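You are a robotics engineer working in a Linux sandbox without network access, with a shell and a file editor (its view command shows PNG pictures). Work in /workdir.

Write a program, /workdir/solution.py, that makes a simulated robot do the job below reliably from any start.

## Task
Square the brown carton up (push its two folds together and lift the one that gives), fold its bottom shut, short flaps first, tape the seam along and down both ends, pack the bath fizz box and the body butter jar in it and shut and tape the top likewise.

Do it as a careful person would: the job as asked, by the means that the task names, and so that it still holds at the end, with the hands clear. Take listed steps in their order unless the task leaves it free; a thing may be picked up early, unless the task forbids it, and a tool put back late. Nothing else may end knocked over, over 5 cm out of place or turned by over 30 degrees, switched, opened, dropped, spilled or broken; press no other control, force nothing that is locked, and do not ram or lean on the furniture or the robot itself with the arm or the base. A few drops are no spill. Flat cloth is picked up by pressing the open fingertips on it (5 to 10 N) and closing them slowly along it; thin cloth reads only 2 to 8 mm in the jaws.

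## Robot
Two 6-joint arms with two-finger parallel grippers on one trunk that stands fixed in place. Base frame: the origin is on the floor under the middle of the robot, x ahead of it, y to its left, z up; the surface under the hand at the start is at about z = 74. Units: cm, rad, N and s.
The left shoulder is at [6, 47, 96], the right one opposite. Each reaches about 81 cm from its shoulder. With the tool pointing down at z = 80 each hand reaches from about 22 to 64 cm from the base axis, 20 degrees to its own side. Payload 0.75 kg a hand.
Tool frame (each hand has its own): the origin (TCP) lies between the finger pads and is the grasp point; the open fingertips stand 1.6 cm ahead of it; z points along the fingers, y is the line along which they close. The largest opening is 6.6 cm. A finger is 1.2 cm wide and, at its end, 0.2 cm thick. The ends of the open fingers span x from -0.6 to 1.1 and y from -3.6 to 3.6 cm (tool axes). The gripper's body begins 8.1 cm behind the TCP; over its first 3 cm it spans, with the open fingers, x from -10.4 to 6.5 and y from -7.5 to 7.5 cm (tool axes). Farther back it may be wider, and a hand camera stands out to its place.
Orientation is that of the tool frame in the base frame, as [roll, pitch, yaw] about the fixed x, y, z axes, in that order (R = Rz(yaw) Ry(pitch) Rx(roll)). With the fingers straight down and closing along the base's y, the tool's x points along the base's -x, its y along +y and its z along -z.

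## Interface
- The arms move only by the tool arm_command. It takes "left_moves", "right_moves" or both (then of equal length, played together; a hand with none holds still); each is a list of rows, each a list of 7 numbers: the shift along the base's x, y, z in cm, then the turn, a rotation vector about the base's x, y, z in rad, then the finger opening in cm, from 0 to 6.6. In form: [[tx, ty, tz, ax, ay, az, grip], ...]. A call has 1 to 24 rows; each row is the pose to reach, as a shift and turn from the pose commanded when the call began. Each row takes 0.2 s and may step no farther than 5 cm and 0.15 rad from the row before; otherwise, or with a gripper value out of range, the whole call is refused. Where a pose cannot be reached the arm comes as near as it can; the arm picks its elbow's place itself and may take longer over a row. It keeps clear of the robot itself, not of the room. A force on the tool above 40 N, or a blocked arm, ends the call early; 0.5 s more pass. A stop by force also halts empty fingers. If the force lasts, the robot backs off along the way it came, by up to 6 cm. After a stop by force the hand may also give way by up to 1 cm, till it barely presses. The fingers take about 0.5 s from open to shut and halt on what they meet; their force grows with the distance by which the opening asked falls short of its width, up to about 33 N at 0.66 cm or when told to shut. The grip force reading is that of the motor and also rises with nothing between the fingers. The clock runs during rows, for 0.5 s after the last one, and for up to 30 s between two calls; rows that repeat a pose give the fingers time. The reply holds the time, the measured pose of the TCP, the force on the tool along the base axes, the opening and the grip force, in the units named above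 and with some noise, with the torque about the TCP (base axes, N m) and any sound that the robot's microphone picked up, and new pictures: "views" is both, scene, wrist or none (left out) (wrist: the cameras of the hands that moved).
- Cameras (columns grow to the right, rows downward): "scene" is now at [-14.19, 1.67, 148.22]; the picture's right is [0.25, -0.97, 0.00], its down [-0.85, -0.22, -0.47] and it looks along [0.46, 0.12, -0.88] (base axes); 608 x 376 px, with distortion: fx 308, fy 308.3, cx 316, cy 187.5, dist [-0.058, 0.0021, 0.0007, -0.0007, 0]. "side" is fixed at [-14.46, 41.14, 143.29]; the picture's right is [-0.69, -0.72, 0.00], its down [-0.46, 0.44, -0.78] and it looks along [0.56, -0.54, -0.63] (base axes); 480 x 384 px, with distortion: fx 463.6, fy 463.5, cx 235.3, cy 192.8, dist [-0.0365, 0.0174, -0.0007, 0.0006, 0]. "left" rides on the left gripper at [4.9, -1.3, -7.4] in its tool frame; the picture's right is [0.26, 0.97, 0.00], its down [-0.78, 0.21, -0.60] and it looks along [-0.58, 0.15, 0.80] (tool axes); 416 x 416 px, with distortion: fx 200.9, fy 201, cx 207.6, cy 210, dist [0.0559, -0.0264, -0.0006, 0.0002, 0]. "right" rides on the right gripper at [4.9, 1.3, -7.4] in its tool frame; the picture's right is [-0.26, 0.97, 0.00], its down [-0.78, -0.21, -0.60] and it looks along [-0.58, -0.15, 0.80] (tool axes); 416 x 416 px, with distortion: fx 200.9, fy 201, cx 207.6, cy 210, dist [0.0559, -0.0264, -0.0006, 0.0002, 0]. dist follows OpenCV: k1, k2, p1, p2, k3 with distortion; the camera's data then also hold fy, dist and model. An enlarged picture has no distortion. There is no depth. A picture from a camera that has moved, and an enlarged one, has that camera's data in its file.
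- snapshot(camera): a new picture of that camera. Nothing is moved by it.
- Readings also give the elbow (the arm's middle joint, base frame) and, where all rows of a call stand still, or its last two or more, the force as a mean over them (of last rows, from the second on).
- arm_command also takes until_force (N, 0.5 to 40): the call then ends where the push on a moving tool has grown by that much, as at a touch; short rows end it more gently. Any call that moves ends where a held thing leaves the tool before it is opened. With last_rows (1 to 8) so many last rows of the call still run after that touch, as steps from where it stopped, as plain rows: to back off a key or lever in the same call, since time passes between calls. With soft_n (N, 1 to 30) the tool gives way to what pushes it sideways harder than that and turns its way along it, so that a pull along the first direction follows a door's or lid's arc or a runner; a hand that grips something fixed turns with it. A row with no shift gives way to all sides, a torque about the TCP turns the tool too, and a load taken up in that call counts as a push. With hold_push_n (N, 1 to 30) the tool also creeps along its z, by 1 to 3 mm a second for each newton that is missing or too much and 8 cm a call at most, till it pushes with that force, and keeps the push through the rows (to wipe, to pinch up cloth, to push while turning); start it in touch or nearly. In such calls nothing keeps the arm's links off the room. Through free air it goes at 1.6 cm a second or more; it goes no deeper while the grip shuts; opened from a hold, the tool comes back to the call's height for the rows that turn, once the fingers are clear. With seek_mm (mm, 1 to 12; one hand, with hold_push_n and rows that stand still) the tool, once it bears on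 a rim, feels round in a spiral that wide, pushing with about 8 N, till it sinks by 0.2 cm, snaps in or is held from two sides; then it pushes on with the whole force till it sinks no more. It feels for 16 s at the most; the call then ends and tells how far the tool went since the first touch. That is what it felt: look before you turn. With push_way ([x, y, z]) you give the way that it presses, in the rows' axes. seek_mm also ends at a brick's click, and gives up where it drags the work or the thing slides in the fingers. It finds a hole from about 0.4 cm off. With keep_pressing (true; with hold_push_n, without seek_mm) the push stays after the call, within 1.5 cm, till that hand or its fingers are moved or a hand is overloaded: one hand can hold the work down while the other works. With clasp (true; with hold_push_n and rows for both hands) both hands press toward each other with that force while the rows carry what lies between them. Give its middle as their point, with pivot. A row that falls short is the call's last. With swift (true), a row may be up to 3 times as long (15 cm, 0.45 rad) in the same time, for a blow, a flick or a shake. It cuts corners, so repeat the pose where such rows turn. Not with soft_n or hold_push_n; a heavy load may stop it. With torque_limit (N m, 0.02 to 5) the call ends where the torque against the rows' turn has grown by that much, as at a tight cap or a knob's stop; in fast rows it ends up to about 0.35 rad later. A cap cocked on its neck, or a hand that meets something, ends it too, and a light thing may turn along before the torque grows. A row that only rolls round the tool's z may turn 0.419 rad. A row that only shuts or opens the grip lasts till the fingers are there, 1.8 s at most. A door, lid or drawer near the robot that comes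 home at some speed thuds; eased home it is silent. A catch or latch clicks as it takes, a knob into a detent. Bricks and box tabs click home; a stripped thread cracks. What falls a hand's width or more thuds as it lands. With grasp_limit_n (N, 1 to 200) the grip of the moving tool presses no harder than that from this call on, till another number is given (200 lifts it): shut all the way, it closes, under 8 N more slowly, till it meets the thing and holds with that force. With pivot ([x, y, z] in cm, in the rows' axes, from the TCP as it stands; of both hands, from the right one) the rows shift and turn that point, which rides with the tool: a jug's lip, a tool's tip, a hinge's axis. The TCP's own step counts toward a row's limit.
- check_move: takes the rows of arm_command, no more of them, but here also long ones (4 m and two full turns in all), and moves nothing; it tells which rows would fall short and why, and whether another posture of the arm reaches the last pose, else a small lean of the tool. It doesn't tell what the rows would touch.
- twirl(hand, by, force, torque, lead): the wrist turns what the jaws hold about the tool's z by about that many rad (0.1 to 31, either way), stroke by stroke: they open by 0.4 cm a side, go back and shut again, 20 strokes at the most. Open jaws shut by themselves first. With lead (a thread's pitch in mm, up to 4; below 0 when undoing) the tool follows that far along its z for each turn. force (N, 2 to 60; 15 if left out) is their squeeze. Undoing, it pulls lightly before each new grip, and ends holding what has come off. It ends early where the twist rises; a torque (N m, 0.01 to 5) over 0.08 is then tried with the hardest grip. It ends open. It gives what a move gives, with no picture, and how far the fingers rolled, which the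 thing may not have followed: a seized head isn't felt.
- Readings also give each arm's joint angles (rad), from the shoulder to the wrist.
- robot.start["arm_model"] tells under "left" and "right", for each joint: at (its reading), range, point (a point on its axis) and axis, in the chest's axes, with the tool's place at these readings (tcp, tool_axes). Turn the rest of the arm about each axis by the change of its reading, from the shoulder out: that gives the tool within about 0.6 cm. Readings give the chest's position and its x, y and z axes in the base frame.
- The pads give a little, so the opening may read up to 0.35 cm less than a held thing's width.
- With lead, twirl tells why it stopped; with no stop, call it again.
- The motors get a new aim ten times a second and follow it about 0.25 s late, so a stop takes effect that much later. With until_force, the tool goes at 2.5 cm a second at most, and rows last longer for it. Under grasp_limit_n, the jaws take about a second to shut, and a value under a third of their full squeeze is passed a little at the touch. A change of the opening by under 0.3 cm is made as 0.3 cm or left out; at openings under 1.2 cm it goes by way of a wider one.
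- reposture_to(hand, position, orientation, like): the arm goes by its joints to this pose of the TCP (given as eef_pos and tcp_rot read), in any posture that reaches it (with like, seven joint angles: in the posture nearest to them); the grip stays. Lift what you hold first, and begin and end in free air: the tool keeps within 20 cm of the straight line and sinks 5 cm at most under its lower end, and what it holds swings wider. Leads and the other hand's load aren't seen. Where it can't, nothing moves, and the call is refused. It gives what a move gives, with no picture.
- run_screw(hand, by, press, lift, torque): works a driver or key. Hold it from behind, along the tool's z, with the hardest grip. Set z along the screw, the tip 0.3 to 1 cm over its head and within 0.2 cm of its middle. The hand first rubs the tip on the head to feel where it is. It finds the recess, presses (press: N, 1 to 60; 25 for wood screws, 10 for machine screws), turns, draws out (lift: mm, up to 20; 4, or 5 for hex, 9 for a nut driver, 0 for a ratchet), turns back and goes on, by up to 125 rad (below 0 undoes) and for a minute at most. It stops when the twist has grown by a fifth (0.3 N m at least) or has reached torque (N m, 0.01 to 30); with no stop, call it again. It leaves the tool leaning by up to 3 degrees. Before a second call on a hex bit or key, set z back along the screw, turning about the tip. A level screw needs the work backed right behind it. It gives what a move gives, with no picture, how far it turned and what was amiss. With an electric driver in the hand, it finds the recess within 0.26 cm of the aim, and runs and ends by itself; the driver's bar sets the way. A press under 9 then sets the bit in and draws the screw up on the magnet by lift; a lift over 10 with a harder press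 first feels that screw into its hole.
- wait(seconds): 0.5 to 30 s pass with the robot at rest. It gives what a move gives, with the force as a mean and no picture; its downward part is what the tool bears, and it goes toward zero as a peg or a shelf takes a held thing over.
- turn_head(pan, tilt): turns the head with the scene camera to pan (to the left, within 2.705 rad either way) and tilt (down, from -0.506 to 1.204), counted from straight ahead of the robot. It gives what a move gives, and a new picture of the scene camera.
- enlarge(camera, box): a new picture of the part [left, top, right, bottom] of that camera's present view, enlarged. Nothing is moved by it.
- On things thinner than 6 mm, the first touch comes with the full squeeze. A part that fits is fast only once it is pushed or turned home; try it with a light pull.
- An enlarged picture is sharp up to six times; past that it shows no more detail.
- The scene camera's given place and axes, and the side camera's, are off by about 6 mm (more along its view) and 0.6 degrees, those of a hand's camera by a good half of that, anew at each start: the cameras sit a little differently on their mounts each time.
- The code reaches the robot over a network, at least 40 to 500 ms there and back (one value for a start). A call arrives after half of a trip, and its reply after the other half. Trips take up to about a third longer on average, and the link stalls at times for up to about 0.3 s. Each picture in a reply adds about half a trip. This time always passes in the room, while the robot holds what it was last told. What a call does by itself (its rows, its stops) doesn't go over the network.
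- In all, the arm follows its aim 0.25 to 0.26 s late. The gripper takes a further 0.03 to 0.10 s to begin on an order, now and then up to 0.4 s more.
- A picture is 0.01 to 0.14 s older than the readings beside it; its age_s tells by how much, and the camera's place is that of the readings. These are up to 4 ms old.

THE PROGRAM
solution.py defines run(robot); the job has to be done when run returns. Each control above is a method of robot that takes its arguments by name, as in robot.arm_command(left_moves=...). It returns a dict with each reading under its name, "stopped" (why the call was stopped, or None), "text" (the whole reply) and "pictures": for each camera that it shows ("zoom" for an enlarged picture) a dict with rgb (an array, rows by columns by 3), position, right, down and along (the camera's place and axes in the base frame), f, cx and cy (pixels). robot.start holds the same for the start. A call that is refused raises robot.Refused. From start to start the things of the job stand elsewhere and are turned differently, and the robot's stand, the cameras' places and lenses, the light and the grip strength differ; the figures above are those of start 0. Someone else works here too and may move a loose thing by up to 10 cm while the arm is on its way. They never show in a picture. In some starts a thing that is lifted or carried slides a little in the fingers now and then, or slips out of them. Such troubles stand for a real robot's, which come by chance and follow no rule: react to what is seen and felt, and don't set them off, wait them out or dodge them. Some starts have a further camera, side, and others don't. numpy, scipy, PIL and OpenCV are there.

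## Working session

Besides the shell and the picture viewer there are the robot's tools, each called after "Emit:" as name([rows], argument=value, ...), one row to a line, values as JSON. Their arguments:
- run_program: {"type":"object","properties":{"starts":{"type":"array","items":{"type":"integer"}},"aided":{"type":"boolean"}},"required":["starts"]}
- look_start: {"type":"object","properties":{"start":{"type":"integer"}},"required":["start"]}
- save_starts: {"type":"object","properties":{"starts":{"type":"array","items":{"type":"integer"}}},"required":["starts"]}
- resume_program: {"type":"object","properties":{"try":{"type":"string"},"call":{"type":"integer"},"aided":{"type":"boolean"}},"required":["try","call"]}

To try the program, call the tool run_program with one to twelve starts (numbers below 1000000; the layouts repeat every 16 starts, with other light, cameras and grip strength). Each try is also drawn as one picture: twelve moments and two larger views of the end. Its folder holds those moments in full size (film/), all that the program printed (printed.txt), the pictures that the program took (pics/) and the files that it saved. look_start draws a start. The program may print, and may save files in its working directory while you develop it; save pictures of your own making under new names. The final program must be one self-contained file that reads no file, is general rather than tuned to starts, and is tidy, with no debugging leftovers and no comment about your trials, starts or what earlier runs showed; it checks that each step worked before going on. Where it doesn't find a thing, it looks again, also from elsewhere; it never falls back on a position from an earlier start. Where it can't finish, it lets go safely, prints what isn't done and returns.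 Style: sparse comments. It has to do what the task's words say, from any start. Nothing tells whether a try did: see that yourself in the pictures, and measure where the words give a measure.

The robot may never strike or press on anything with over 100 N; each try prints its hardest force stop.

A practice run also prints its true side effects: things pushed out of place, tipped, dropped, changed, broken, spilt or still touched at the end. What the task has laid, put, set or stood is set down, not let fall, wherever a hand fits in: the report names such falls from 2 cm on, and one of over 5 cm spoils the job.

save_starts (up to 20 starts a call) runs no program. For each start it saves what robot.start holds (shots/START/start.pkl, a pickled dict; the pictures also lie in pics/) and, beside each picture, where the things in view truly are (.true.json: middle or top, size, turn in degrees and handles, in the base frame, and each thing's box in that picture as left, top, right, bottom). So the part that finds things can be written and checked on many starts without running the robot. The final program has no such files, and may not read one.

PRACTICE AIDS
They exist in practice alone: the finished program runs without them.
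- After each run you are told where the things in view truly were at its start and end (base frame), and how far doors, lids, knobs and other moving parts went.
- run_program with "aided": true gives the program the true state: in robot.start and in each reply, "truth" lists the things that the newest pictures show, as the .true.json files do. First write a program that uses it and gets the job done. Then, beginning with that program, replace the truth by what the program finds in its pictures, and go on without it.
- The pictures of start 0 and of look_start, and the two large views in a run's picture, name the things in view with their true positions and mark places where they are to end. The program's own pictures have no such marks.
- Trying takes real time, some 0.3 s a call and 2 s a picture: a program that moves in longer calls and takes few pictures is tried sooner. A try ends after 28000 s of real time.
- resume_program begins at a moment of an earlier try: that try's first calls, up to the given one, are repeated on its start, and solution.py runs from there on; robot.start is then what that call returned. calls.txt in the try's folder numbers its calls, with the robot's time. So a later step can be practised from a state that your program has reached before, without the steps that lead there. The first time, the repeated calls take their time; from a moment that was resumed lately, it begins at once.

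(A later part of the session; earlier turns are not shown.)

```bash
cd /workdir && ls && ls dev && wc -l dev/*.py && cat res.py && cat dev/stub.py && cat dev/hooks.py
```

```text
__pycache__
dev
last.sh
lg.sh
lk.py
mont.py
mv.py
pics
res.py
ro.py
runs
shots
solution.py
start0
tl.sh
an.py
col.py
cont.py
core.py
core_old.py
dbg.py
e1.py
e10.py
e11.py
e12.py
e13.py
e14.py
e15.py
e16.py
e17.py
e18.py
e19.py
e2.py
e20.py
e3.py
e4.py
e5.py
e6.py
e7.py
e8.py
e9.py
fric.py
hooks.py
job.py
job_067.py
job_old.py
kin.py
lay.py
lib0.py
mock.py
off.py
poses.py
qmap.py
reach.py
reach2.py
rect.py
stiff.py
stub.py
t1.py
t2.py
t3.py
t4.py
t5.py
t6.py
t7.py
things.py
vision.py
vision0.py
vision_067.py
x.py
x1.py
    25 dev/an.py
    19 dev/col.py
    19 dev/cont.py
   337 dev/core.py
   236 dev/core_old.py
   115 dev/dbg.py
    21 dev/e1.py
    88 dev/e10.py
    87 dev/e11.py
    42 dev/e12.py
    45 dev/e13.py
    64 dev/e14.py
    60 dev/e15.py
    61 dev/e16.py
    62 dev/e17.py
    83 dev/e18.py
    26 dev/e19.py
    31 dev/e2.py
    33 dev/e20.py
    17 dev/e3.py
    32 dev/e4.py
    53 dev/e5.py
    23 dev/e6.py
    19 dev/e7.py
    48 dev/e8.py
    85 dev/e9.py
    25 dev/fric.py
   158 dev/hooks.py
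   764 dev/job.py
   725 dev/job_067.py
   575 dev/job_old.py
    24 dev/kin.py
    26 dev/lay.py
    99 dev/lib0.py
    45 dev/mock.py
    14 dev/off.py
    24 dev/poses.py
    13 dev/qmap.py
    18 dev/reach.py
    26 dev/reach2.py
     6 dev/rect.py
    21 dev/stiff.py
    19 dev/stub.py
     6 dev/t1.py
    20 dev/t2.py
    31 dev/t3.py
    28 dev/t4.py
    14 dev/t5.py
    47 dev/t6.py
    15 dev/t7.py
    59 dev/things.py
   379 dev/vision.py
    58 dev/vision0.py
   360 dev/vision_067.py
    19 dev/x.py
    30 dev/x1.py
  5379 total
#!/usr/bin/env python3
"""res.py FILES LAST [RUN STAGE] : builds solution.py, prints the call number to resume from"""
import sys,re,os,glob
src=''.join(open(f'/workdir/dev/{n}.py').read() for n in sys.argv[1].split(','))+f'\nLAST={sys.argv[2]}\n'
if len(sys.argv)>3:
    run=sys.argv[3]; d=f'/workdir/runs/{run}'
    t=float(re.search(rf'CK {sys.argv[4]} (\S+)',open(d+'/log.txt').read()).group(1))
    L=[l.split() for l in open(d+'/calls.txt') if l[0].isdigit()]
    k=min((l for l in L if 'wait' in l),key=lambda l:abs(float(l[1])-t)); print('resume',run,'call',k)
    src+=f"\nCK={d+'/ck_'+sys.argv[4]+'.pkl'!r}\nSTAGE={sys.argv[4]}\n"
else: src+="\nCK=None\nSTAGE=-1\n"
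open('/workdir/solution.py','w').write(src)


import os
JIT=(lambda v:(vec(v[0],v[1],0),v[2]))([float(x) for x in os.environ.get('JIT','0,0,0').split(',')])
class Eyes:
    def __init__(self,rig): self.rig=rig; self.was=None; self.asked=set()
    def calibrate(self): self.start=truth(self.rig); self.moved=None
    def flat(self,guess=None):
        t=self.start['brown carton']; return Flat(*self.moved) if self.moved else Flat(vec(*t['centre'][:2],TABLE)+7.5*heading(t['yaw']),t['yaw'])
    def carton(self,guess,loose=None):
        new=guess.roll!=self.was; self.was=guess.roll; return replace(guess,skew=0,mid=guess.mid+JIT[0]*new,yaw=guess.yaw+JIT[1]*new)
    def gun(self,guess=None): t=self.start['red tape gun']; return vec(*t['handles'][0]),turn(Z,t['yaw'])
    def gun_stays(self,gun): return True
    def held_gun(self,p,R): return -TIPPED@HELD_AT,TIPPED
    def good(self,name,guess=None):
        t=self.start[{'box':'bath fizz box','jar':'body butter jar'}[name]]; return Good(vec(*t['centre'][:2],t['foot_top_z'][1]),t['yaw'],t['size'][2])
    def close_up(self,name,good): return self.good(name)
    def packed(self,name,c): r=name in self.asked; self.asked.add(name); return r
    def taped(self,c): return True

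import json, pickle, os, sys, re, traceback
np.set_printoptions(precision=2, suppress=True, linewidth=160)
MOCK='mock' in os.getcwd()
def log(*a):
    with open('log.txt','a') as f: print(*a, file=f)
def truth(g): return {t['name']:t for t in g.read.get('truth') or []}
def fmt(v,d=1): return ','.join(f'{x:.{d}f}' for x in v)
WALLS=('front','right','back','left')
def parts_model(c,R,th,fl):
    d=vec(np.cos(th),0,np.sin(th)); n=vec(-np.sin(th),0,np.cos(th)); out={}
    for w,mid,inw,h in(('front',-7.525*d,Z,4.3),('back',7.525*d,-Z,4.3),('right',10.5*X,n,3.9),('left',-10.5*X,-n,3.9)):
        m=mid-0.175*inw
        out['brown carton'+('' if w=='front' else f' {w} wall'),'centre']=m
        for e,s in(('top',1),('bottom',-1)):
            f=np.radians(fl.get((w,e),0)); p=m+s*h*Y
            out[f'brown carton {w} {e} flap','pivot']=p; out[f'brown carton {w} {e} flap','centre']=p+3.8*(s*Y*np.cos(f)+inw*np.sin(f))
    return {k:c+R@v for k,v in out.items()}
class CT: pass
def carton_truth(T):
    fl={(w,e):T[f'brown carton {w} {e} flap']['now'] for w in WALLS for e in('top','bottom') if f'brown carton {w} {e} flap' in T}
    ths=[T[f'brown carton {w} wall']['now'] if w!='back' else 180-T['brown carton back wall']['now'] for w in WALLS[1:] if f'brown carton {w} wall' in T]
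    best=None
    for th in ([np.mean(ths)] if ths else range(0,136,1)):
        M=parts_model(np.zeros(3),np.eye(3),np.radians(th),fl); K=[k for k in M if k[0] in T and k[1] in T[k[0]]]
        if len(K)<3: return None
        A=np.array([M[k] for k in K]); B=np.array([T[k[0]][k[1]] for k in K]); a,b=A.mean(0),B.mean(0)
        r,e=Rot.align_vectors(B-b,A-a)
        if best is None or e<best[0]: best=(e,th,r.as_matrix(),b-r.as_matrix()@a)
    t=CT(); t.err,t.th,t.R,t.c=best; t.fl=fl; return t
def true_carton(T):
    t=carton_truth(T)
    if t is None: return None
    top=t.R[:,1]; mid=vec(t.c[0],t.c[1],TABLE)
    if abs(top[2])<0.7: return Carton(mid,bearing(top),LYING,90-t.th)
    U=t.R[:,0]*np.sign(t.R[0,0]); V=np.cross(Z,U); e='top' if top[2]>0 else 'bottom'
    short=t.R@vec(np.cos(np.radians(t.th)),0,np.sin(np.radians(t.th))); s=np.sign(short@V)
    order=(('back','front') if s>0 else ('front','back'))+(('right','left') if t.R[0,0]>0 else ('left','right'))
    return Carton(mid,bearing(U),TOP_UP if top[2]>0 else BOTTOM_UP,wrap(bearing(short*s)-bearing(V)),tuple(t.fl.get((w,e),np.nan) for w in order))
def gun_truth(T,R0):
    from scipy.optimize import least_squares
    t=T.get('red tape gun')
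    if not t: return None
    c,o=vec(*t['centre']),vec(*t['handles'][0])
    def res(w):
        R=expm(w)@R0; dy=(np.arctan2(R[1,0],R[0,0])-np.radians(t['yaw'])+np.pi)%(2*np.pi)-np.pi
        return np.r_[(R@vec(9.34,1.70,0)-(c-o))/0.05, dy*np.hypot(*R[:2,0])/0.006, (np.arccos(np.clip(R[2,2],-1,1))-np.radians(t['tilt']))/0.006, w/0.2]
    R=expm(least_squares(res,np.zeros(3)).x)@R0
    return (o+c-R@vec(9.34,1.70,0))/2, R
JOB=[None]
def caller():
    f=sys._getframe(2); names=[]
    while f:
        if f.f_code.co_name not in('move','path','both','fly','go','shift','run','swing','<lambda>','park','logged','look','gauge','view','carry','place','rolls','on_wall','on_top','look_flat','look_for','look_for_gun','stance') and f.f_locals.get('self') is not None and not names:
            if isinstance(f.f_locals['self'],Job): return f'{f.f_code.co_name}:{f.f_lineno-getattr(Job,f.f_code.co_name,f).__code__.co_firstlineno if hasattr(Job,f.f_code.co_name) else 0}'
        f=f.f_back
    return '?'
def cstate(g,tag='',hands=HANDS):
    T=truth(g); t=carton_truth(T); out=f"{tag} t={g.read['clock']:.0f} "; job=JOB[0]; c=None
    if t:
        c=true_carton(T); out+=f"c={fmt(t.c)} y{c.yaw:.0f} th={t.th:.0f} "
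        tilt=np.degrees(np.arcsin(np.clip(t.R[2,1],-1,1)))
        if c.roll==LYING: out+=f"e1z={t.R[2,0]:.2f} "
        else: out+='F['+' '.join('-' if np.isnan(f) else f'{f:.0f}' for f in c.flaps)+'] '
        if 1.5<abs(tilt)<88.5: out+=f'pitch={tilt:.0f} '
    for h in hands:
        p=g.tip(h)
        if c and c.roll!=LYING: p=(p-c.at(0,0,0))@np.column_stack([c.U,c.V,Z])
        out+=f"| {h[0]} {fmt(p)} e={fmt(g.lag(h))} F={fmt(g.force(h),0)} "
        if g.arm[h].grip==0 and g.opening(h)>0.15: out+=f'o={g.opening(h):.1f}/{g.read[h+"_gripper_force"]:.0f} '
    if job and g.arm['right'].load and g.opening('right')>1 and g.arm['right'].grip==0:
        m=gun_truth(T,g.rot('right')@job.held[1])
        if m and c:
            F=np.column_stack([c.U,c.V,Z]); est=g.pos('right')+g.rot('right')@(job.held[0]+job.held[1]@ROLLER); r=m[0]+m[1]@ROLLER
            out+=f"| roller {fmt((r-c.at(0,0,0))@F)} d={fmt((r-est)@F)} lean={np.degrees(np.arctan2(m[1][:,0]@c.U,-m[1][2,0])):.0f} T={vec(*g.read['right_ft_torque'])@c.V:.2f} f={fmt(g.force('right')@F,0)} "
    if 'pack' in tag:
        for n in('bath fizz box','body butter jar'):
            if n in T and c: out+=f"| {n[-3:]} {fmt((vec(*T[n]['centre'])-c.at(0,0,0))@np.column_stack([c.U,c.V,Z]))} t{T[n]['tilt']} "
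    log(out+(' STOP '+g.read['stopped'][11:90] if g.read['stopped'] else '')+''.join(' SHORT '+str(v)[:110] for k,v in g.read.items() if 'out of reach' in k)+''.join(f' {k}={v}' for k,v in g.read.items() if k=='heard'))
    with open('truth.jsonl','a') as fo: fo.write(json.dumps({'tag':tag,'t':g.read['clock'],'truth':g.read.get('truth'),'aim':{h:[g.arm[h].p.tolist(),g.arm[h].R.tolist()] for h in HANDS},'sent':{h:[v.tolist() for v in g.arm[h].sent] for h in HANDS},'r':{k:v for k,v in g.read.items() if k not in('pictures','truth','arm_model','text')}})+'\n')
_move=Rig.move
def logged(self,paths,*a,**k):
    ok=_move(self,paths,*a,**k); cstate(self,caller(),tuple(paths)); return ok
Rig.move=logged
def plain(o):
    if isinstance(o,dict) and set(o)<={'box','jar'}: return {k:plain(v) for k,v in o.items()}
    if isinstance(o,(Carton,Flat,Good)): return ('@'+type(o).__name__,dict(o.__dict__))
    return o
def unplain(o):
    if isinstance(o,dict) and set(o)<={'box','jar'}: return {k:unplain(v) for k,v in o.items()}
    if isinstance(o,tuple) and len(o)==2 and isinstance(o[0],str) and o[0][:1]=='@': return globals()[o[0][1:]](**o[1])
    return o
def record(g,kind,cam,**more):
    n=len([f for f in os.listdir('.') if f.startswith('look_')])
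    cv2.imwrite(f'img_{n:03d}.png',cam['rgb'][...,::-1],[cv2.IMWRITE_PNG_COMPRESSION,1])
    pickle.dump({'kind':kind,'tag':caller(),'cam':{k:v for k,v in cam.items() if k!='rgb'},'truth':truth(g),'read':{k:v for k,v in g.read.items() if k not in('pictures','truth','arm_model','text')},**{k:plain(v) for k,v in more.items()}},open(f'look_{n:03d}.pkl','wb'))
def save_ck(job,name):
    g=job.rig; g.take(g.robot.wait(seconds=0.5))
    pickle.dump({'arm':{h:dict(g.arm[h].__dict__) for h in HANDS},'cams':g.cams,'read':g.read,'job':{k:plain(v) for k,v in job.__dict__.items() if k not in('rig','eyes')},'eyes':{k:plain(v) for k,v in job.eyes.__dict__.items() if k not in('rig','last')}},open(f'ck_{name}.pkl','wb'))
    log(f"CK {name} {g.read['clock']}")
def load_ck(robot,path):
    d=pickle.load(open(path,'rb')); g=Rig.__new__(Rig); g.robot=robot; g.read=robot.start if 'left_eef_pos' in robot.start and not MOCK else d['read']; g.cams=d['cams']; g.arm={}; g.heard=''
    for h in HANDS:
        g.arm[h]=Arm.__new__(Arm); g.arm[h].__dict__.update(d['arm'][h])
        if isinstance(g.arm[h].load,np.ndarray): g.arm[h].load=None
        if MOCK: robot.q[h]=g.arm[h].q; robot.cmd[h]=g.arm[h].sent
    job=Job.__new__(Job); job.rig=g; job.eyes=Eyes(g); job.__dict__.update({k:unplain(v) for k,v in d['job'].items()}); job.eyes.__dict__.update({k:unplain(v) for k,v in d['eyes'].items()})
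    return job
def watch(name,err):
    f=getattr(Eyes,name)
    def g(self,*a,**k):
        self.rig.note=(name,a); r=f(self,*a,**k)
        try: e=err(self.rig,truth(self.rig),r,*a) if r is not None and truth(self.rig) else ''
        except Exception as x: e='?'
        log(f'SEE {name} {caller()} {"NONE" if r is None else r if isinstance(r,(bool,np.bool_)) else fmt(np.r_[r.mid[:2],r.yaw,r.skew,r.flaps],0) if isinstance(r,Carton) else ""} err {e} m={fmt(LASTM[0],2)}'); return r
    setattr(Eyes,name,g)
LASTM=[()]
if not MOCK:
    _match=Picture.match
    def match(self,m): LASTM[0]=_match(self,m); return LASTM[0]
    Picture.match=match
    _shot=Eyes.shot
    def shot(self,reply,name):
        cam=_shot(self,reply,name); n=getattr(self.rig,'note',('?',())); record(self.rig,n[0],cam,name=name,args=[plain(a) for a in n[1]],head={k:v for k,v in (self.head or {}).items() if k!='rgb'},error=self.error,table=self.table); return cam
    Eyes.shot=shot
    def e_carton(g,T,r,*a):
        t=true_carton(T); return fmt(np.r_[(r.mid-t.mid)[:2],r.yaw-t.yaw,abs(r.skew)-abs(t.skew)])+' F'+fmt(np.subtract(r.flaps,t.flaps),0)+('' if t.roll==r.roll else ' WRONG ROLL')
    def e_flat(g,T,r,*a): t=carton_truth(T); return fmt(np.r_[(r.mid-t.c)[:2],wrap(r.yaw-bearing(t.R[:,0]))])
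    def e_gun(g,T,r,*a): o,R=gun_truth(T,r[1]); return fmt(np.r_[r[0]-o,wrap(bearing(r[1][:,0])-bearing(R[:,0]))])
    def e_held(g,T,r,p,Q):
        o,R=gun_truth(T,Q@r[1]); V=unit(-R[:,2]*(1,1,0)); return fmt((p+Q@(r[0]+r[1]@ROLLER)-o-R@ROLLER)@np.column_stack([np.cross(V,Z),V,Z]))+' grip '+fmt(-r[1].T@r[0]-HELD_AT)+' rot '+fmt(np.degrees(logm(TIPPED.T@r[1])),0)
    def e_good(g,T,r,n,*a): t=T[{'box':'bath fizz box','jar':'body butter jar'}[n]]; return fmt(np.r_[r.top[:2]-t['centre'][:2],r.top[2]-t['foot_top_z'][1]])
    for n,e in(('carton',e_carton),('stance',e_carton),('flat',e_flat),('gun',e_gun),('held_gun',e_held),('good',e_good),('close_up',e_good),('gun_stays',lambda *a:''),('taped',lambda *a:''),('packed',e_good)): watch(n,e)
_retreat=Job.retreat
def retreat(self,*hands):
    e=sys.exc_info()[1]
    if e: log('RETRY',traceback.format_exc()[-500:]); print(f"retry t={self.rig.read['clock']:.0f}",traceback.extract_tb(e.__traceback__)[1].name,str(e)[:70])
    _retreat(self,*hands)
Job.retreat=retreat
def run(robot):
    job=load_ck(robot,CK) if CK else Job(robot); JOB[0]=job
    for i,(_,step,hands) in enumerate(job.steps()):
        if i<=STAGE or i>LAST: continue
        log(f'== {i} {step.__name__}')
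        try: job.persist(step,hands)
        except Exception as e:
            log('FAILED',traceback.format_exc()[-900:]); print('FAILED in',i,step.__name__,repr(e)[:150])
            if MOCK: raise
            return
        save_ck(job,str(i))
    print('done')
if MOCK:
    _drag=Job.drag
    def drag(self,flat,goal,angle):
        _drag(self,flat,goal,angle); self.eyes.moved=(goal,flat.yaw+angle)
    Job.drag=drag
    Job.squeeze=lambda self,hands,across,first,last,pinch:(self.both(hands((first+last)/2)),(first+last)/2)[1]
    _lift=Job.lift_fold; Job.lift_fold=lambda self,*a:(_lift(self,*a),self.both({h:tip_at(a[0].mid+SIDE[h]*17.2*Y+(0.3 if h=="left" else 7)*Z,inward(h,0,20),0) for h in HANDS}),True)[2]
```

```bash
cd /workdir && cat dev/core.py dev/things.py
```

```text
from contextlib import suppress
from dataclasses import dataclass, replace

import cv2
import numpy as np
from scipy.optimize import least_squares
from scipy.spatial.transform import Rotation as Rot

HANDS = ('left', 'right')
X, Y, Z = np.eye(3)
TIP = 1.6
STIFFNESS = np.array([130, 300, 400, 45, 80, 30]) * 100


class Trouble(Exception):
    """A step that cannot be carried out."""


class Stopped(Trouble):
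    """A move that ended on force."""


class Dropped(Trouble):
    """A held thing has left the fingers."""


def vec(*v):
    return np.array(v, float)


def unit(v):
    v = np.asarray(v, float)
    return v / np.linalg.norm(v)


def expm(w):
    return cv2.Rodrigues(np.asarray(w, float))[0]


def logm(R):
    return Rot.from_matrix(R).as_rotvec()


def turn(axis, deg):
    return expm(unit(axis) * np.radians(deg))


def heading(deg):
    return turn(Z, deg) @ X


def frame(z, x=None, y=None):
    z = unit(z)
    if x is None:
        x = np.cross(y, z)
    x = unit(x - z * (x @ z))
    return np.column_stack([x, np.cross(z, x), z])


DOWN = frame(-Z, y=Y)


def about_y(a):
    return expm(Y * a)


def about_z(a):
    return expm(Z * a)


class Arm:
    """Kinematics of one arm, and the lag that friction gives its joints."""

    def __init__(self, start, side):
        model = start['arm_model'][side]
        self.used = [i for i, a in enumerate(model['axis']) if np.any(a)]
        points = np.array(model['point'])[self.used] + start['chest position']
        self.limits = np.array(model['range'])[self.used]
        self.shoulder = points[1]
        self.upper = np.linalg.norm(points[2] - points[1])
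        self.fore = np.linalg.norm(points[4] - points[2])
        self.hand = np.linalg.norm(vec(*model['tcp']) + start['chest position'] - points[4])
        rise = (points[2] - points[1])[2] / self.upper
        self.crook = np.arccos(rise) - model['at'][self.used[1]]
        self.sense = np.sign(model['axis'][0][2])
        self.grip = start[side + '_opening']
        self.trim = np.zeros((2, 6))
        self.load = None

    def links(self, q):
        """Elbow, wrist, and the tool's position and orientation."""
        s = self.sense
        base = about_z(s * q[0])
        fore = base @ about_y(q[1] + q[2])
        R = fore @ about_z(s * q[3]) @ about_y(q[4]) @ about_z(s * q[5])
        elbow = self.shoulder + self.upper * (base @ about_y(q[1] + self.crook))[:, 2]
        wrist = elbow + self.fore * fore[:, 2]
        return elbow, wrist, wrist + self.hand * R[:, 2], R

    def fk(self, q):
        return self.links(q)[2:]

    def ik(self, p, R, bend=1, roll=0.0):
        """Joints with the wrist bent the given way, or None. The last one may stop a little short."""
        w = p - self.hand * R[:, 2] - self.shoulder
        d, a, b = np.linalg.norm(w), self.upper, self.fore
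        if not 10 < d < a + b - 0.5:
            return None
        aim, drop = np.arctan2(w[1], w[0]), np.arccos(w[2] / d)
        q2 = drop - np.arccos((a * a + d * d - b * b) / (2 * a * d)) - self.crook
        pitch = drop + np.arccos((b * b + d * d - a * a) / (2 * b * d))
        M = (about_z(aim) @ about_y(pitch)).T @ R
        s = self.sense
        q = vec(s * aim, q2, pitch - q2, s * np.arctan2(bend * M[1, 2], bend * M[0, 2]),
                bend * np.arccos(np.clip(M[2, 2], -1, 1)), s * np.arctan2(bend * M[2, 1], -bend * M[2, 0]))
        limit = self.limits[5, 1] - 0.05
        q[5] = np.clip(min((k for k in q[5] + 2 * np.pi * np.arange(-1, 2) if abs(k) < limit + 0.35),
                           key=lambda k: abs(k - roll)), -limit, limit)
        return q if self.slack(q) > 0.04 else None

    def within(self, p, R, grip):
        """Draws a pose that is a little too far away back toward the shoulder."""
        back = unit(self.shoulder + self.hand * R[:, 2] - p)
        for d in np.arange(0, 4, 0.25):
            if self.nearest(p + (d - 0.25) * back, R, self.q) is not None:
                return p + d * back, R, grip
        return p, R, grip

    def slack(self, q):
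        return min((q - self.limits[:, 0]).min(), (self.limits[:, 1] - q).min())

    def nearest(self, p, R, q):
        found = [s for s in (self.ik(p, R, 1, q[5]), self.ik(p, R, -1, q[5])) if s is not None]
        return min(found, key=lambda s: np.abs(s - q).max(), default=None)

    def sag(self, q):
        """How far the joints give under what the hand carries."""
        if not self.load:
            return 0
        weight, point = self.load
        heights = np.array([p[2] + R[2] @ point for p, R in map(self.fk, q + np.eye(7, 6) / 1e4)])
        return 1e4 * (heights[:6] - heights[6]) * weight / STIFFNESS

    def lag_band(self, q):
        reach = np.hypot(*(self.links(q)[1] - self.shoulder)[:2])
        return vec((-4, 1, -3, -6, -5, -6), (3, 8 + 0.8 * reach, 17, 3, 6, 4)) / 1e3 + self.trim


class Rig:
    """Cartesian moves of both arms, with their friction made up for."""

    def __init__(self, robot):
        self.robot = robot
        self.read = robot.start
        self.heard = ''
        self.cams = dict(robot.start.get('pictures') or {})
        self.arm = {h: Arm(robot.start, h) for h in HANDS}
        for h in HANDS:
            self.sync(h)

    def pos(self, h):
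        return vec(*self.read[h + '_eef_pos'])

    def rot(self, h):
        return Rot.from_euler('xyz', self.read[h + '_tcp_rot']).as_matrix()

    def tip(self, h):
        return self.pos(h) + TIP * self.rot(h)[:, 2]

    def joints(self, h):
        return np.array(self.read[h + '_joint angles'])[self.arm[h].used]

    def force(self, h):
        return vec(*self.read[h + '_force'])

    def opening(self, h):
        return self.read[h + '_opening']

    def lag(self, h):
        return self.pos(h) - self.arm[h].p

    def take(self, reply):
        if 'left_eef_pos' in reply:
            self.read = reply
        self.cams.update(reply.get('pictures') or {})
        self.heard += str(reply.get('heard') or '')
        return reply

    def sync(self, h):
        """After a stop the arm holds where it is."""
        a = self.arm[h]
        a.q = self.joints(h)
        a.off = np.mean(a.lag_band(a.q), axis=0)
        a.p, a.R = a.fk(a.q)
        a.sent = a.fk(a.q - a.off + a.sag(a.q))

    def repose(self, h, q=None):
        """Goes to these joints by the robot's own means; the commanded pose is then known."""
        a = self.arm[h]
        q = self.joints(h) if q is None else q
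        p, R = a.fk(q)
        like = np.zeros(7)
        like[a.used] = q
        self.take(self.robot.reposture_to(hand=h, position=p.tolist(), like=like.tolist(),
                                          orientation=Rot.from_matrix(R).as_euler('xyz').tolist()))
        self.sync(h)
        a.sent, a.off = (p, R), a.q - q

    def stretch(self, start, aim, speed, spin, free):
        """Joints, row by row: along a straight line, or (`free`) by the joints."""
        ends = {h: self.arm[h].fk(q) for h, q in start.items()}
        swing = {h: logm(aim[h][1] @ ends[h][1].T) for h in start}

        def joints(h, k, near):
            a, (p, R) = self.arm[h], ends[h]
            if free:
                q = a.ik(*aim[h][:2], np.sign(start[h][4]), start[h][5])
                q = None if q is None else start[h] + (q - start[h]) * k
            else:
                q = a.nearest(p + (aim[h][0] - p) * k, expm(swing[h] * k) @ R, near)
            if q is None:
                raise Trouble(f'the {h} hand cannot reach {np.round(aim[h][0])}')
            return q

        n = max(max(np.linalg.norm(aim[h][0] - ends[h][0]) / speed,
                    np.linalg.norm(swing[h]) / spin) for h in start)
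        n = max(1, int(np.ceil(n / 0.2 - 1e-3)))
        rows, done, todo = [start], 0.0, [k / n for k in range(n, 0, -1)]
        while todo:
            row = {h: joints(h, todo[-1], rows[-1][h]) for h in start}
            if max(np.abs(row[h] - rows[-1][h]).max() for h in start) < 0.22:
                rows.append(row)
                done = todo.pop()
            elif todo[-1] - done > 0.002:
                todo.append((done + todo[-1]) / 2)
            else:
                raise Trouble('a wrist would have to flip over')
        return rows[1:]

    def plan(self, paths, speed, spin, free):
        """Rows of (aim, joints, lag, pose to send, grip) for each hand."""
        rows = {h: [] for h in paths}
        last = {h: (self.arm[h].p, self.arm[h].R, self.arm[h].grip) for h in paths}
        q, off = ({h: getattr(self.arm[h], key) for h in paths} for key in ('q', 'off'))
        for step in zip(*paths.values()):
            last = {h: self.arm[h].within(*(old if new is None else new for new, old in zip(s, last[h])))
                    for h, s in zip(paths, step)}
            for row in self.stretch(dict(q), last, speed, spin, free):
                for h, new in row.items():
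                    a = self.arm[h]
                    low, high = a.lag_band(new)
                    off[h] = np.clip(off[h] - 6 * (new - q[h]), np.minimum(low, off[h]), np.maximum(high, off[h]))
                    q[h] = new
                    rows[h].append((a.fk(new), new, off[h], a.fk(new - off[h] + a.sag(new)), last[h][2]))
        return rows

    def move(self, paths, speed=14.0, spin=0.55, free=False, **options):
        """Follows lists of (position, orientation, grip), None for 'as it is'. False if stopped."""
        for h in paths if free else ():
            self.arm[h].trim[:] = 0
        rows = self.plan(paths, min(speed, 20), min(spin, 0.65), free)
        sent = {h: self.arm[h].sent for h in rows}
        ready = []
        for step in zip(*rows.values()):
            step = dict(zip(rows, step))
            swing = {h: logm(r[3][1] @ sent[h][1].T) for h, r in step.items()}
            n = int(max(max(np.linalg.norm(r[3][0] - sent[h][0]) / 4.9, np.linalg.norm(swing[h]) / 0.148)
                        for h, r in step.items())) + 1
            for k in range(1, n + 1):
                ready.append({h: (*r[:3], (sent[h][0] + (r[3][0] - sent[h][0]) * k / n,
                                           expm(swing[h] * k / n) @ sent[h][1]), *r[4:])
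                              for h, r in step.items()})
            sent = {h: r[3] for h, r in step.items()}
        for i in range(0, len(ready), 24):
            part = ready[i:i + 24]
            moves = {h + '_moves': [[*(r[h][3][0] - self.arm[h].sent[0]).tolist(),
                                     *logm(r[h][3][1] @ self.arm[h].sent[1].T).tolist(),
                                     float(np.clip(r[h][4], 0, 6.6))] for r in part] for h in rows}
            reply = self.take(self.robot.arm_command(**moves, **options))
            for h, r in part[-1].items():
                a = self.arm[h]
                (a.p, a.R), a.q, a.off, a.sent, a.grip = r
            short = [h for h in rows if any(k.startswith(h + ' hand out of reach') for k in reply)]
            if reply['stopped'] or short:
                for h in rows if reply['stopped'] else short:
                    self.sync(h)
                return False
        return True

    def swing(self, poses, bend, **options):
        """Goes by the joints to poses with the wrists bent the given way."""
        before, after = {}, {}
        for h, (p, R, grip) in poses.items():
            a = self.arm[h]
            q = a.ik(p, R, bend)
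            if q is None:
                raise Trouble(f'the {h} hand cannot reach {np.round(p)}')
            if a.q[4] * bend < 0:
                ways = np.clip((bend * vec(-0.3, 0.3) - a.q[4]) / (q[4] - a.q[4]), 0, 1)
                near, after[h] = (a.q + (q - a.q) * k for k in ways)
                before[h] = [(*a.fk(near), grip)]
        if before:
            self.move(before, free=True, **options)
        for h, q in after.items():
            self.repose(h, q)
        return self.move({h: [pose] for h, pose in poses.items()}, free=True, **options)

    def go(self, h, p=None, R=None, grip=None, **options):
        return self.move({h: [(p, R, grip)]}, **options)

    def shift(self, h, d, **options):
        return self.go(h, self.arm[h].p + d, **options)

    def settle(self, *hands):
        """In free air: takes up what the hands are still off their aims."""
        for h in hands:
            a = self.arm[h]
            now = self.joints(h)
            band, lag = a.lag_band(now), a.off + now - a.q
            for edge, out in enumerate((-1, 1)):
                beyond = out * (lag - band[edge])
                a.trim[edge] += out * np.where(beyond > 0, beyond, beyond / 2 * (out * (a.off - band[edge]) > -1e-4))
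            a.q, a.off = now, lag
        self.move({h: [(None, None, None)] for h in hands})


def project(cam, points):
    d = np.asarray(points, float) - cam['position']
    depth = np.maximum(d @ cam['along'], 1)
    x, y = d @ cam['right'] / depth, d @ cam['down'] / depth
    if 'dist' in cam:
        k1, k2, p1, p2, k3 = cam['dist']
        r2 = np.minimum(x * x + y * y, 2)
        s = 1 + k1 * r2 + k2 * r2 ** 2 + k3 * r2 ** 3
        x, y = (x * s + 2 * p1 * x * y + p2 * (r2 + 2 * x * x),
                y * s + p1 * (r2 + 2 * y * y) + 2 * p2 * x * y)
    return np.stack([cam['cx'] + cam['f'] * x, cam['cy'] + cam.get('fy', cam['f']) * y], -1)


TABLE = 74.0
SIDE = {'left': 1, 'right': -1}
LYING, BOTTOM_UP, ON_END, TOP_UP = 0, 90, 180, 270
OPEN, SHUT = (0, 0, 0, 0), (90, 90, 90, 90)
ROLLER, GRIP, HELD_AT = vec(23.5, -3.4, 0), vec(5, 0, 0.2), vec(3.7, 0, -0.4)
TIPPED = turn(X, 180) @ turn(Y, 52)


def wrap(deg, period=360):
    return (deg + period / 2) % period - period / 2


def bearing(v):
    return np.degrees(np.arctan2(v[1], v[0]))


@dataclass
class Flat:
    """The flat carton; yaw points from the short panel on top to the long one."""
    mid: np.ndarray
    yaw: float


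@dataclass
class Carton:
    """The opened carton. Flaps are the upper left, right, far and near one; 90 is shut."""
    mid: np.ndarray
    yaw: float
    roll: float
    skew: float = 0.0
    flaps: tuple = OPEN

    @property
    def U(self):
        return heading(self.yaw)

    @property
    def V(self):
        return heading(self.yaw + 90)

    def at(self, u, v, h):
        """A point along, across and above the middle of the rim."""
        return self.mid + u * self.U + v * self.V + (h + (15.8 if self.roll == BOTTOM_UP else 8.4)) * Z


@dataclass
class Good:
    """A thing to pack: the middle of its top, the heading of its length, and its height."""
    top: np.ndarray
    yaw: float
    height: float


def swept(angle, r, off):
    """Inward and upward place of a point r along a flap and `off` outside it."""
    a = np.radians(angle)
    return r * np.sin(a) - off * np.cos(a), r * np.cos(a) + off * np.sin(a)
```

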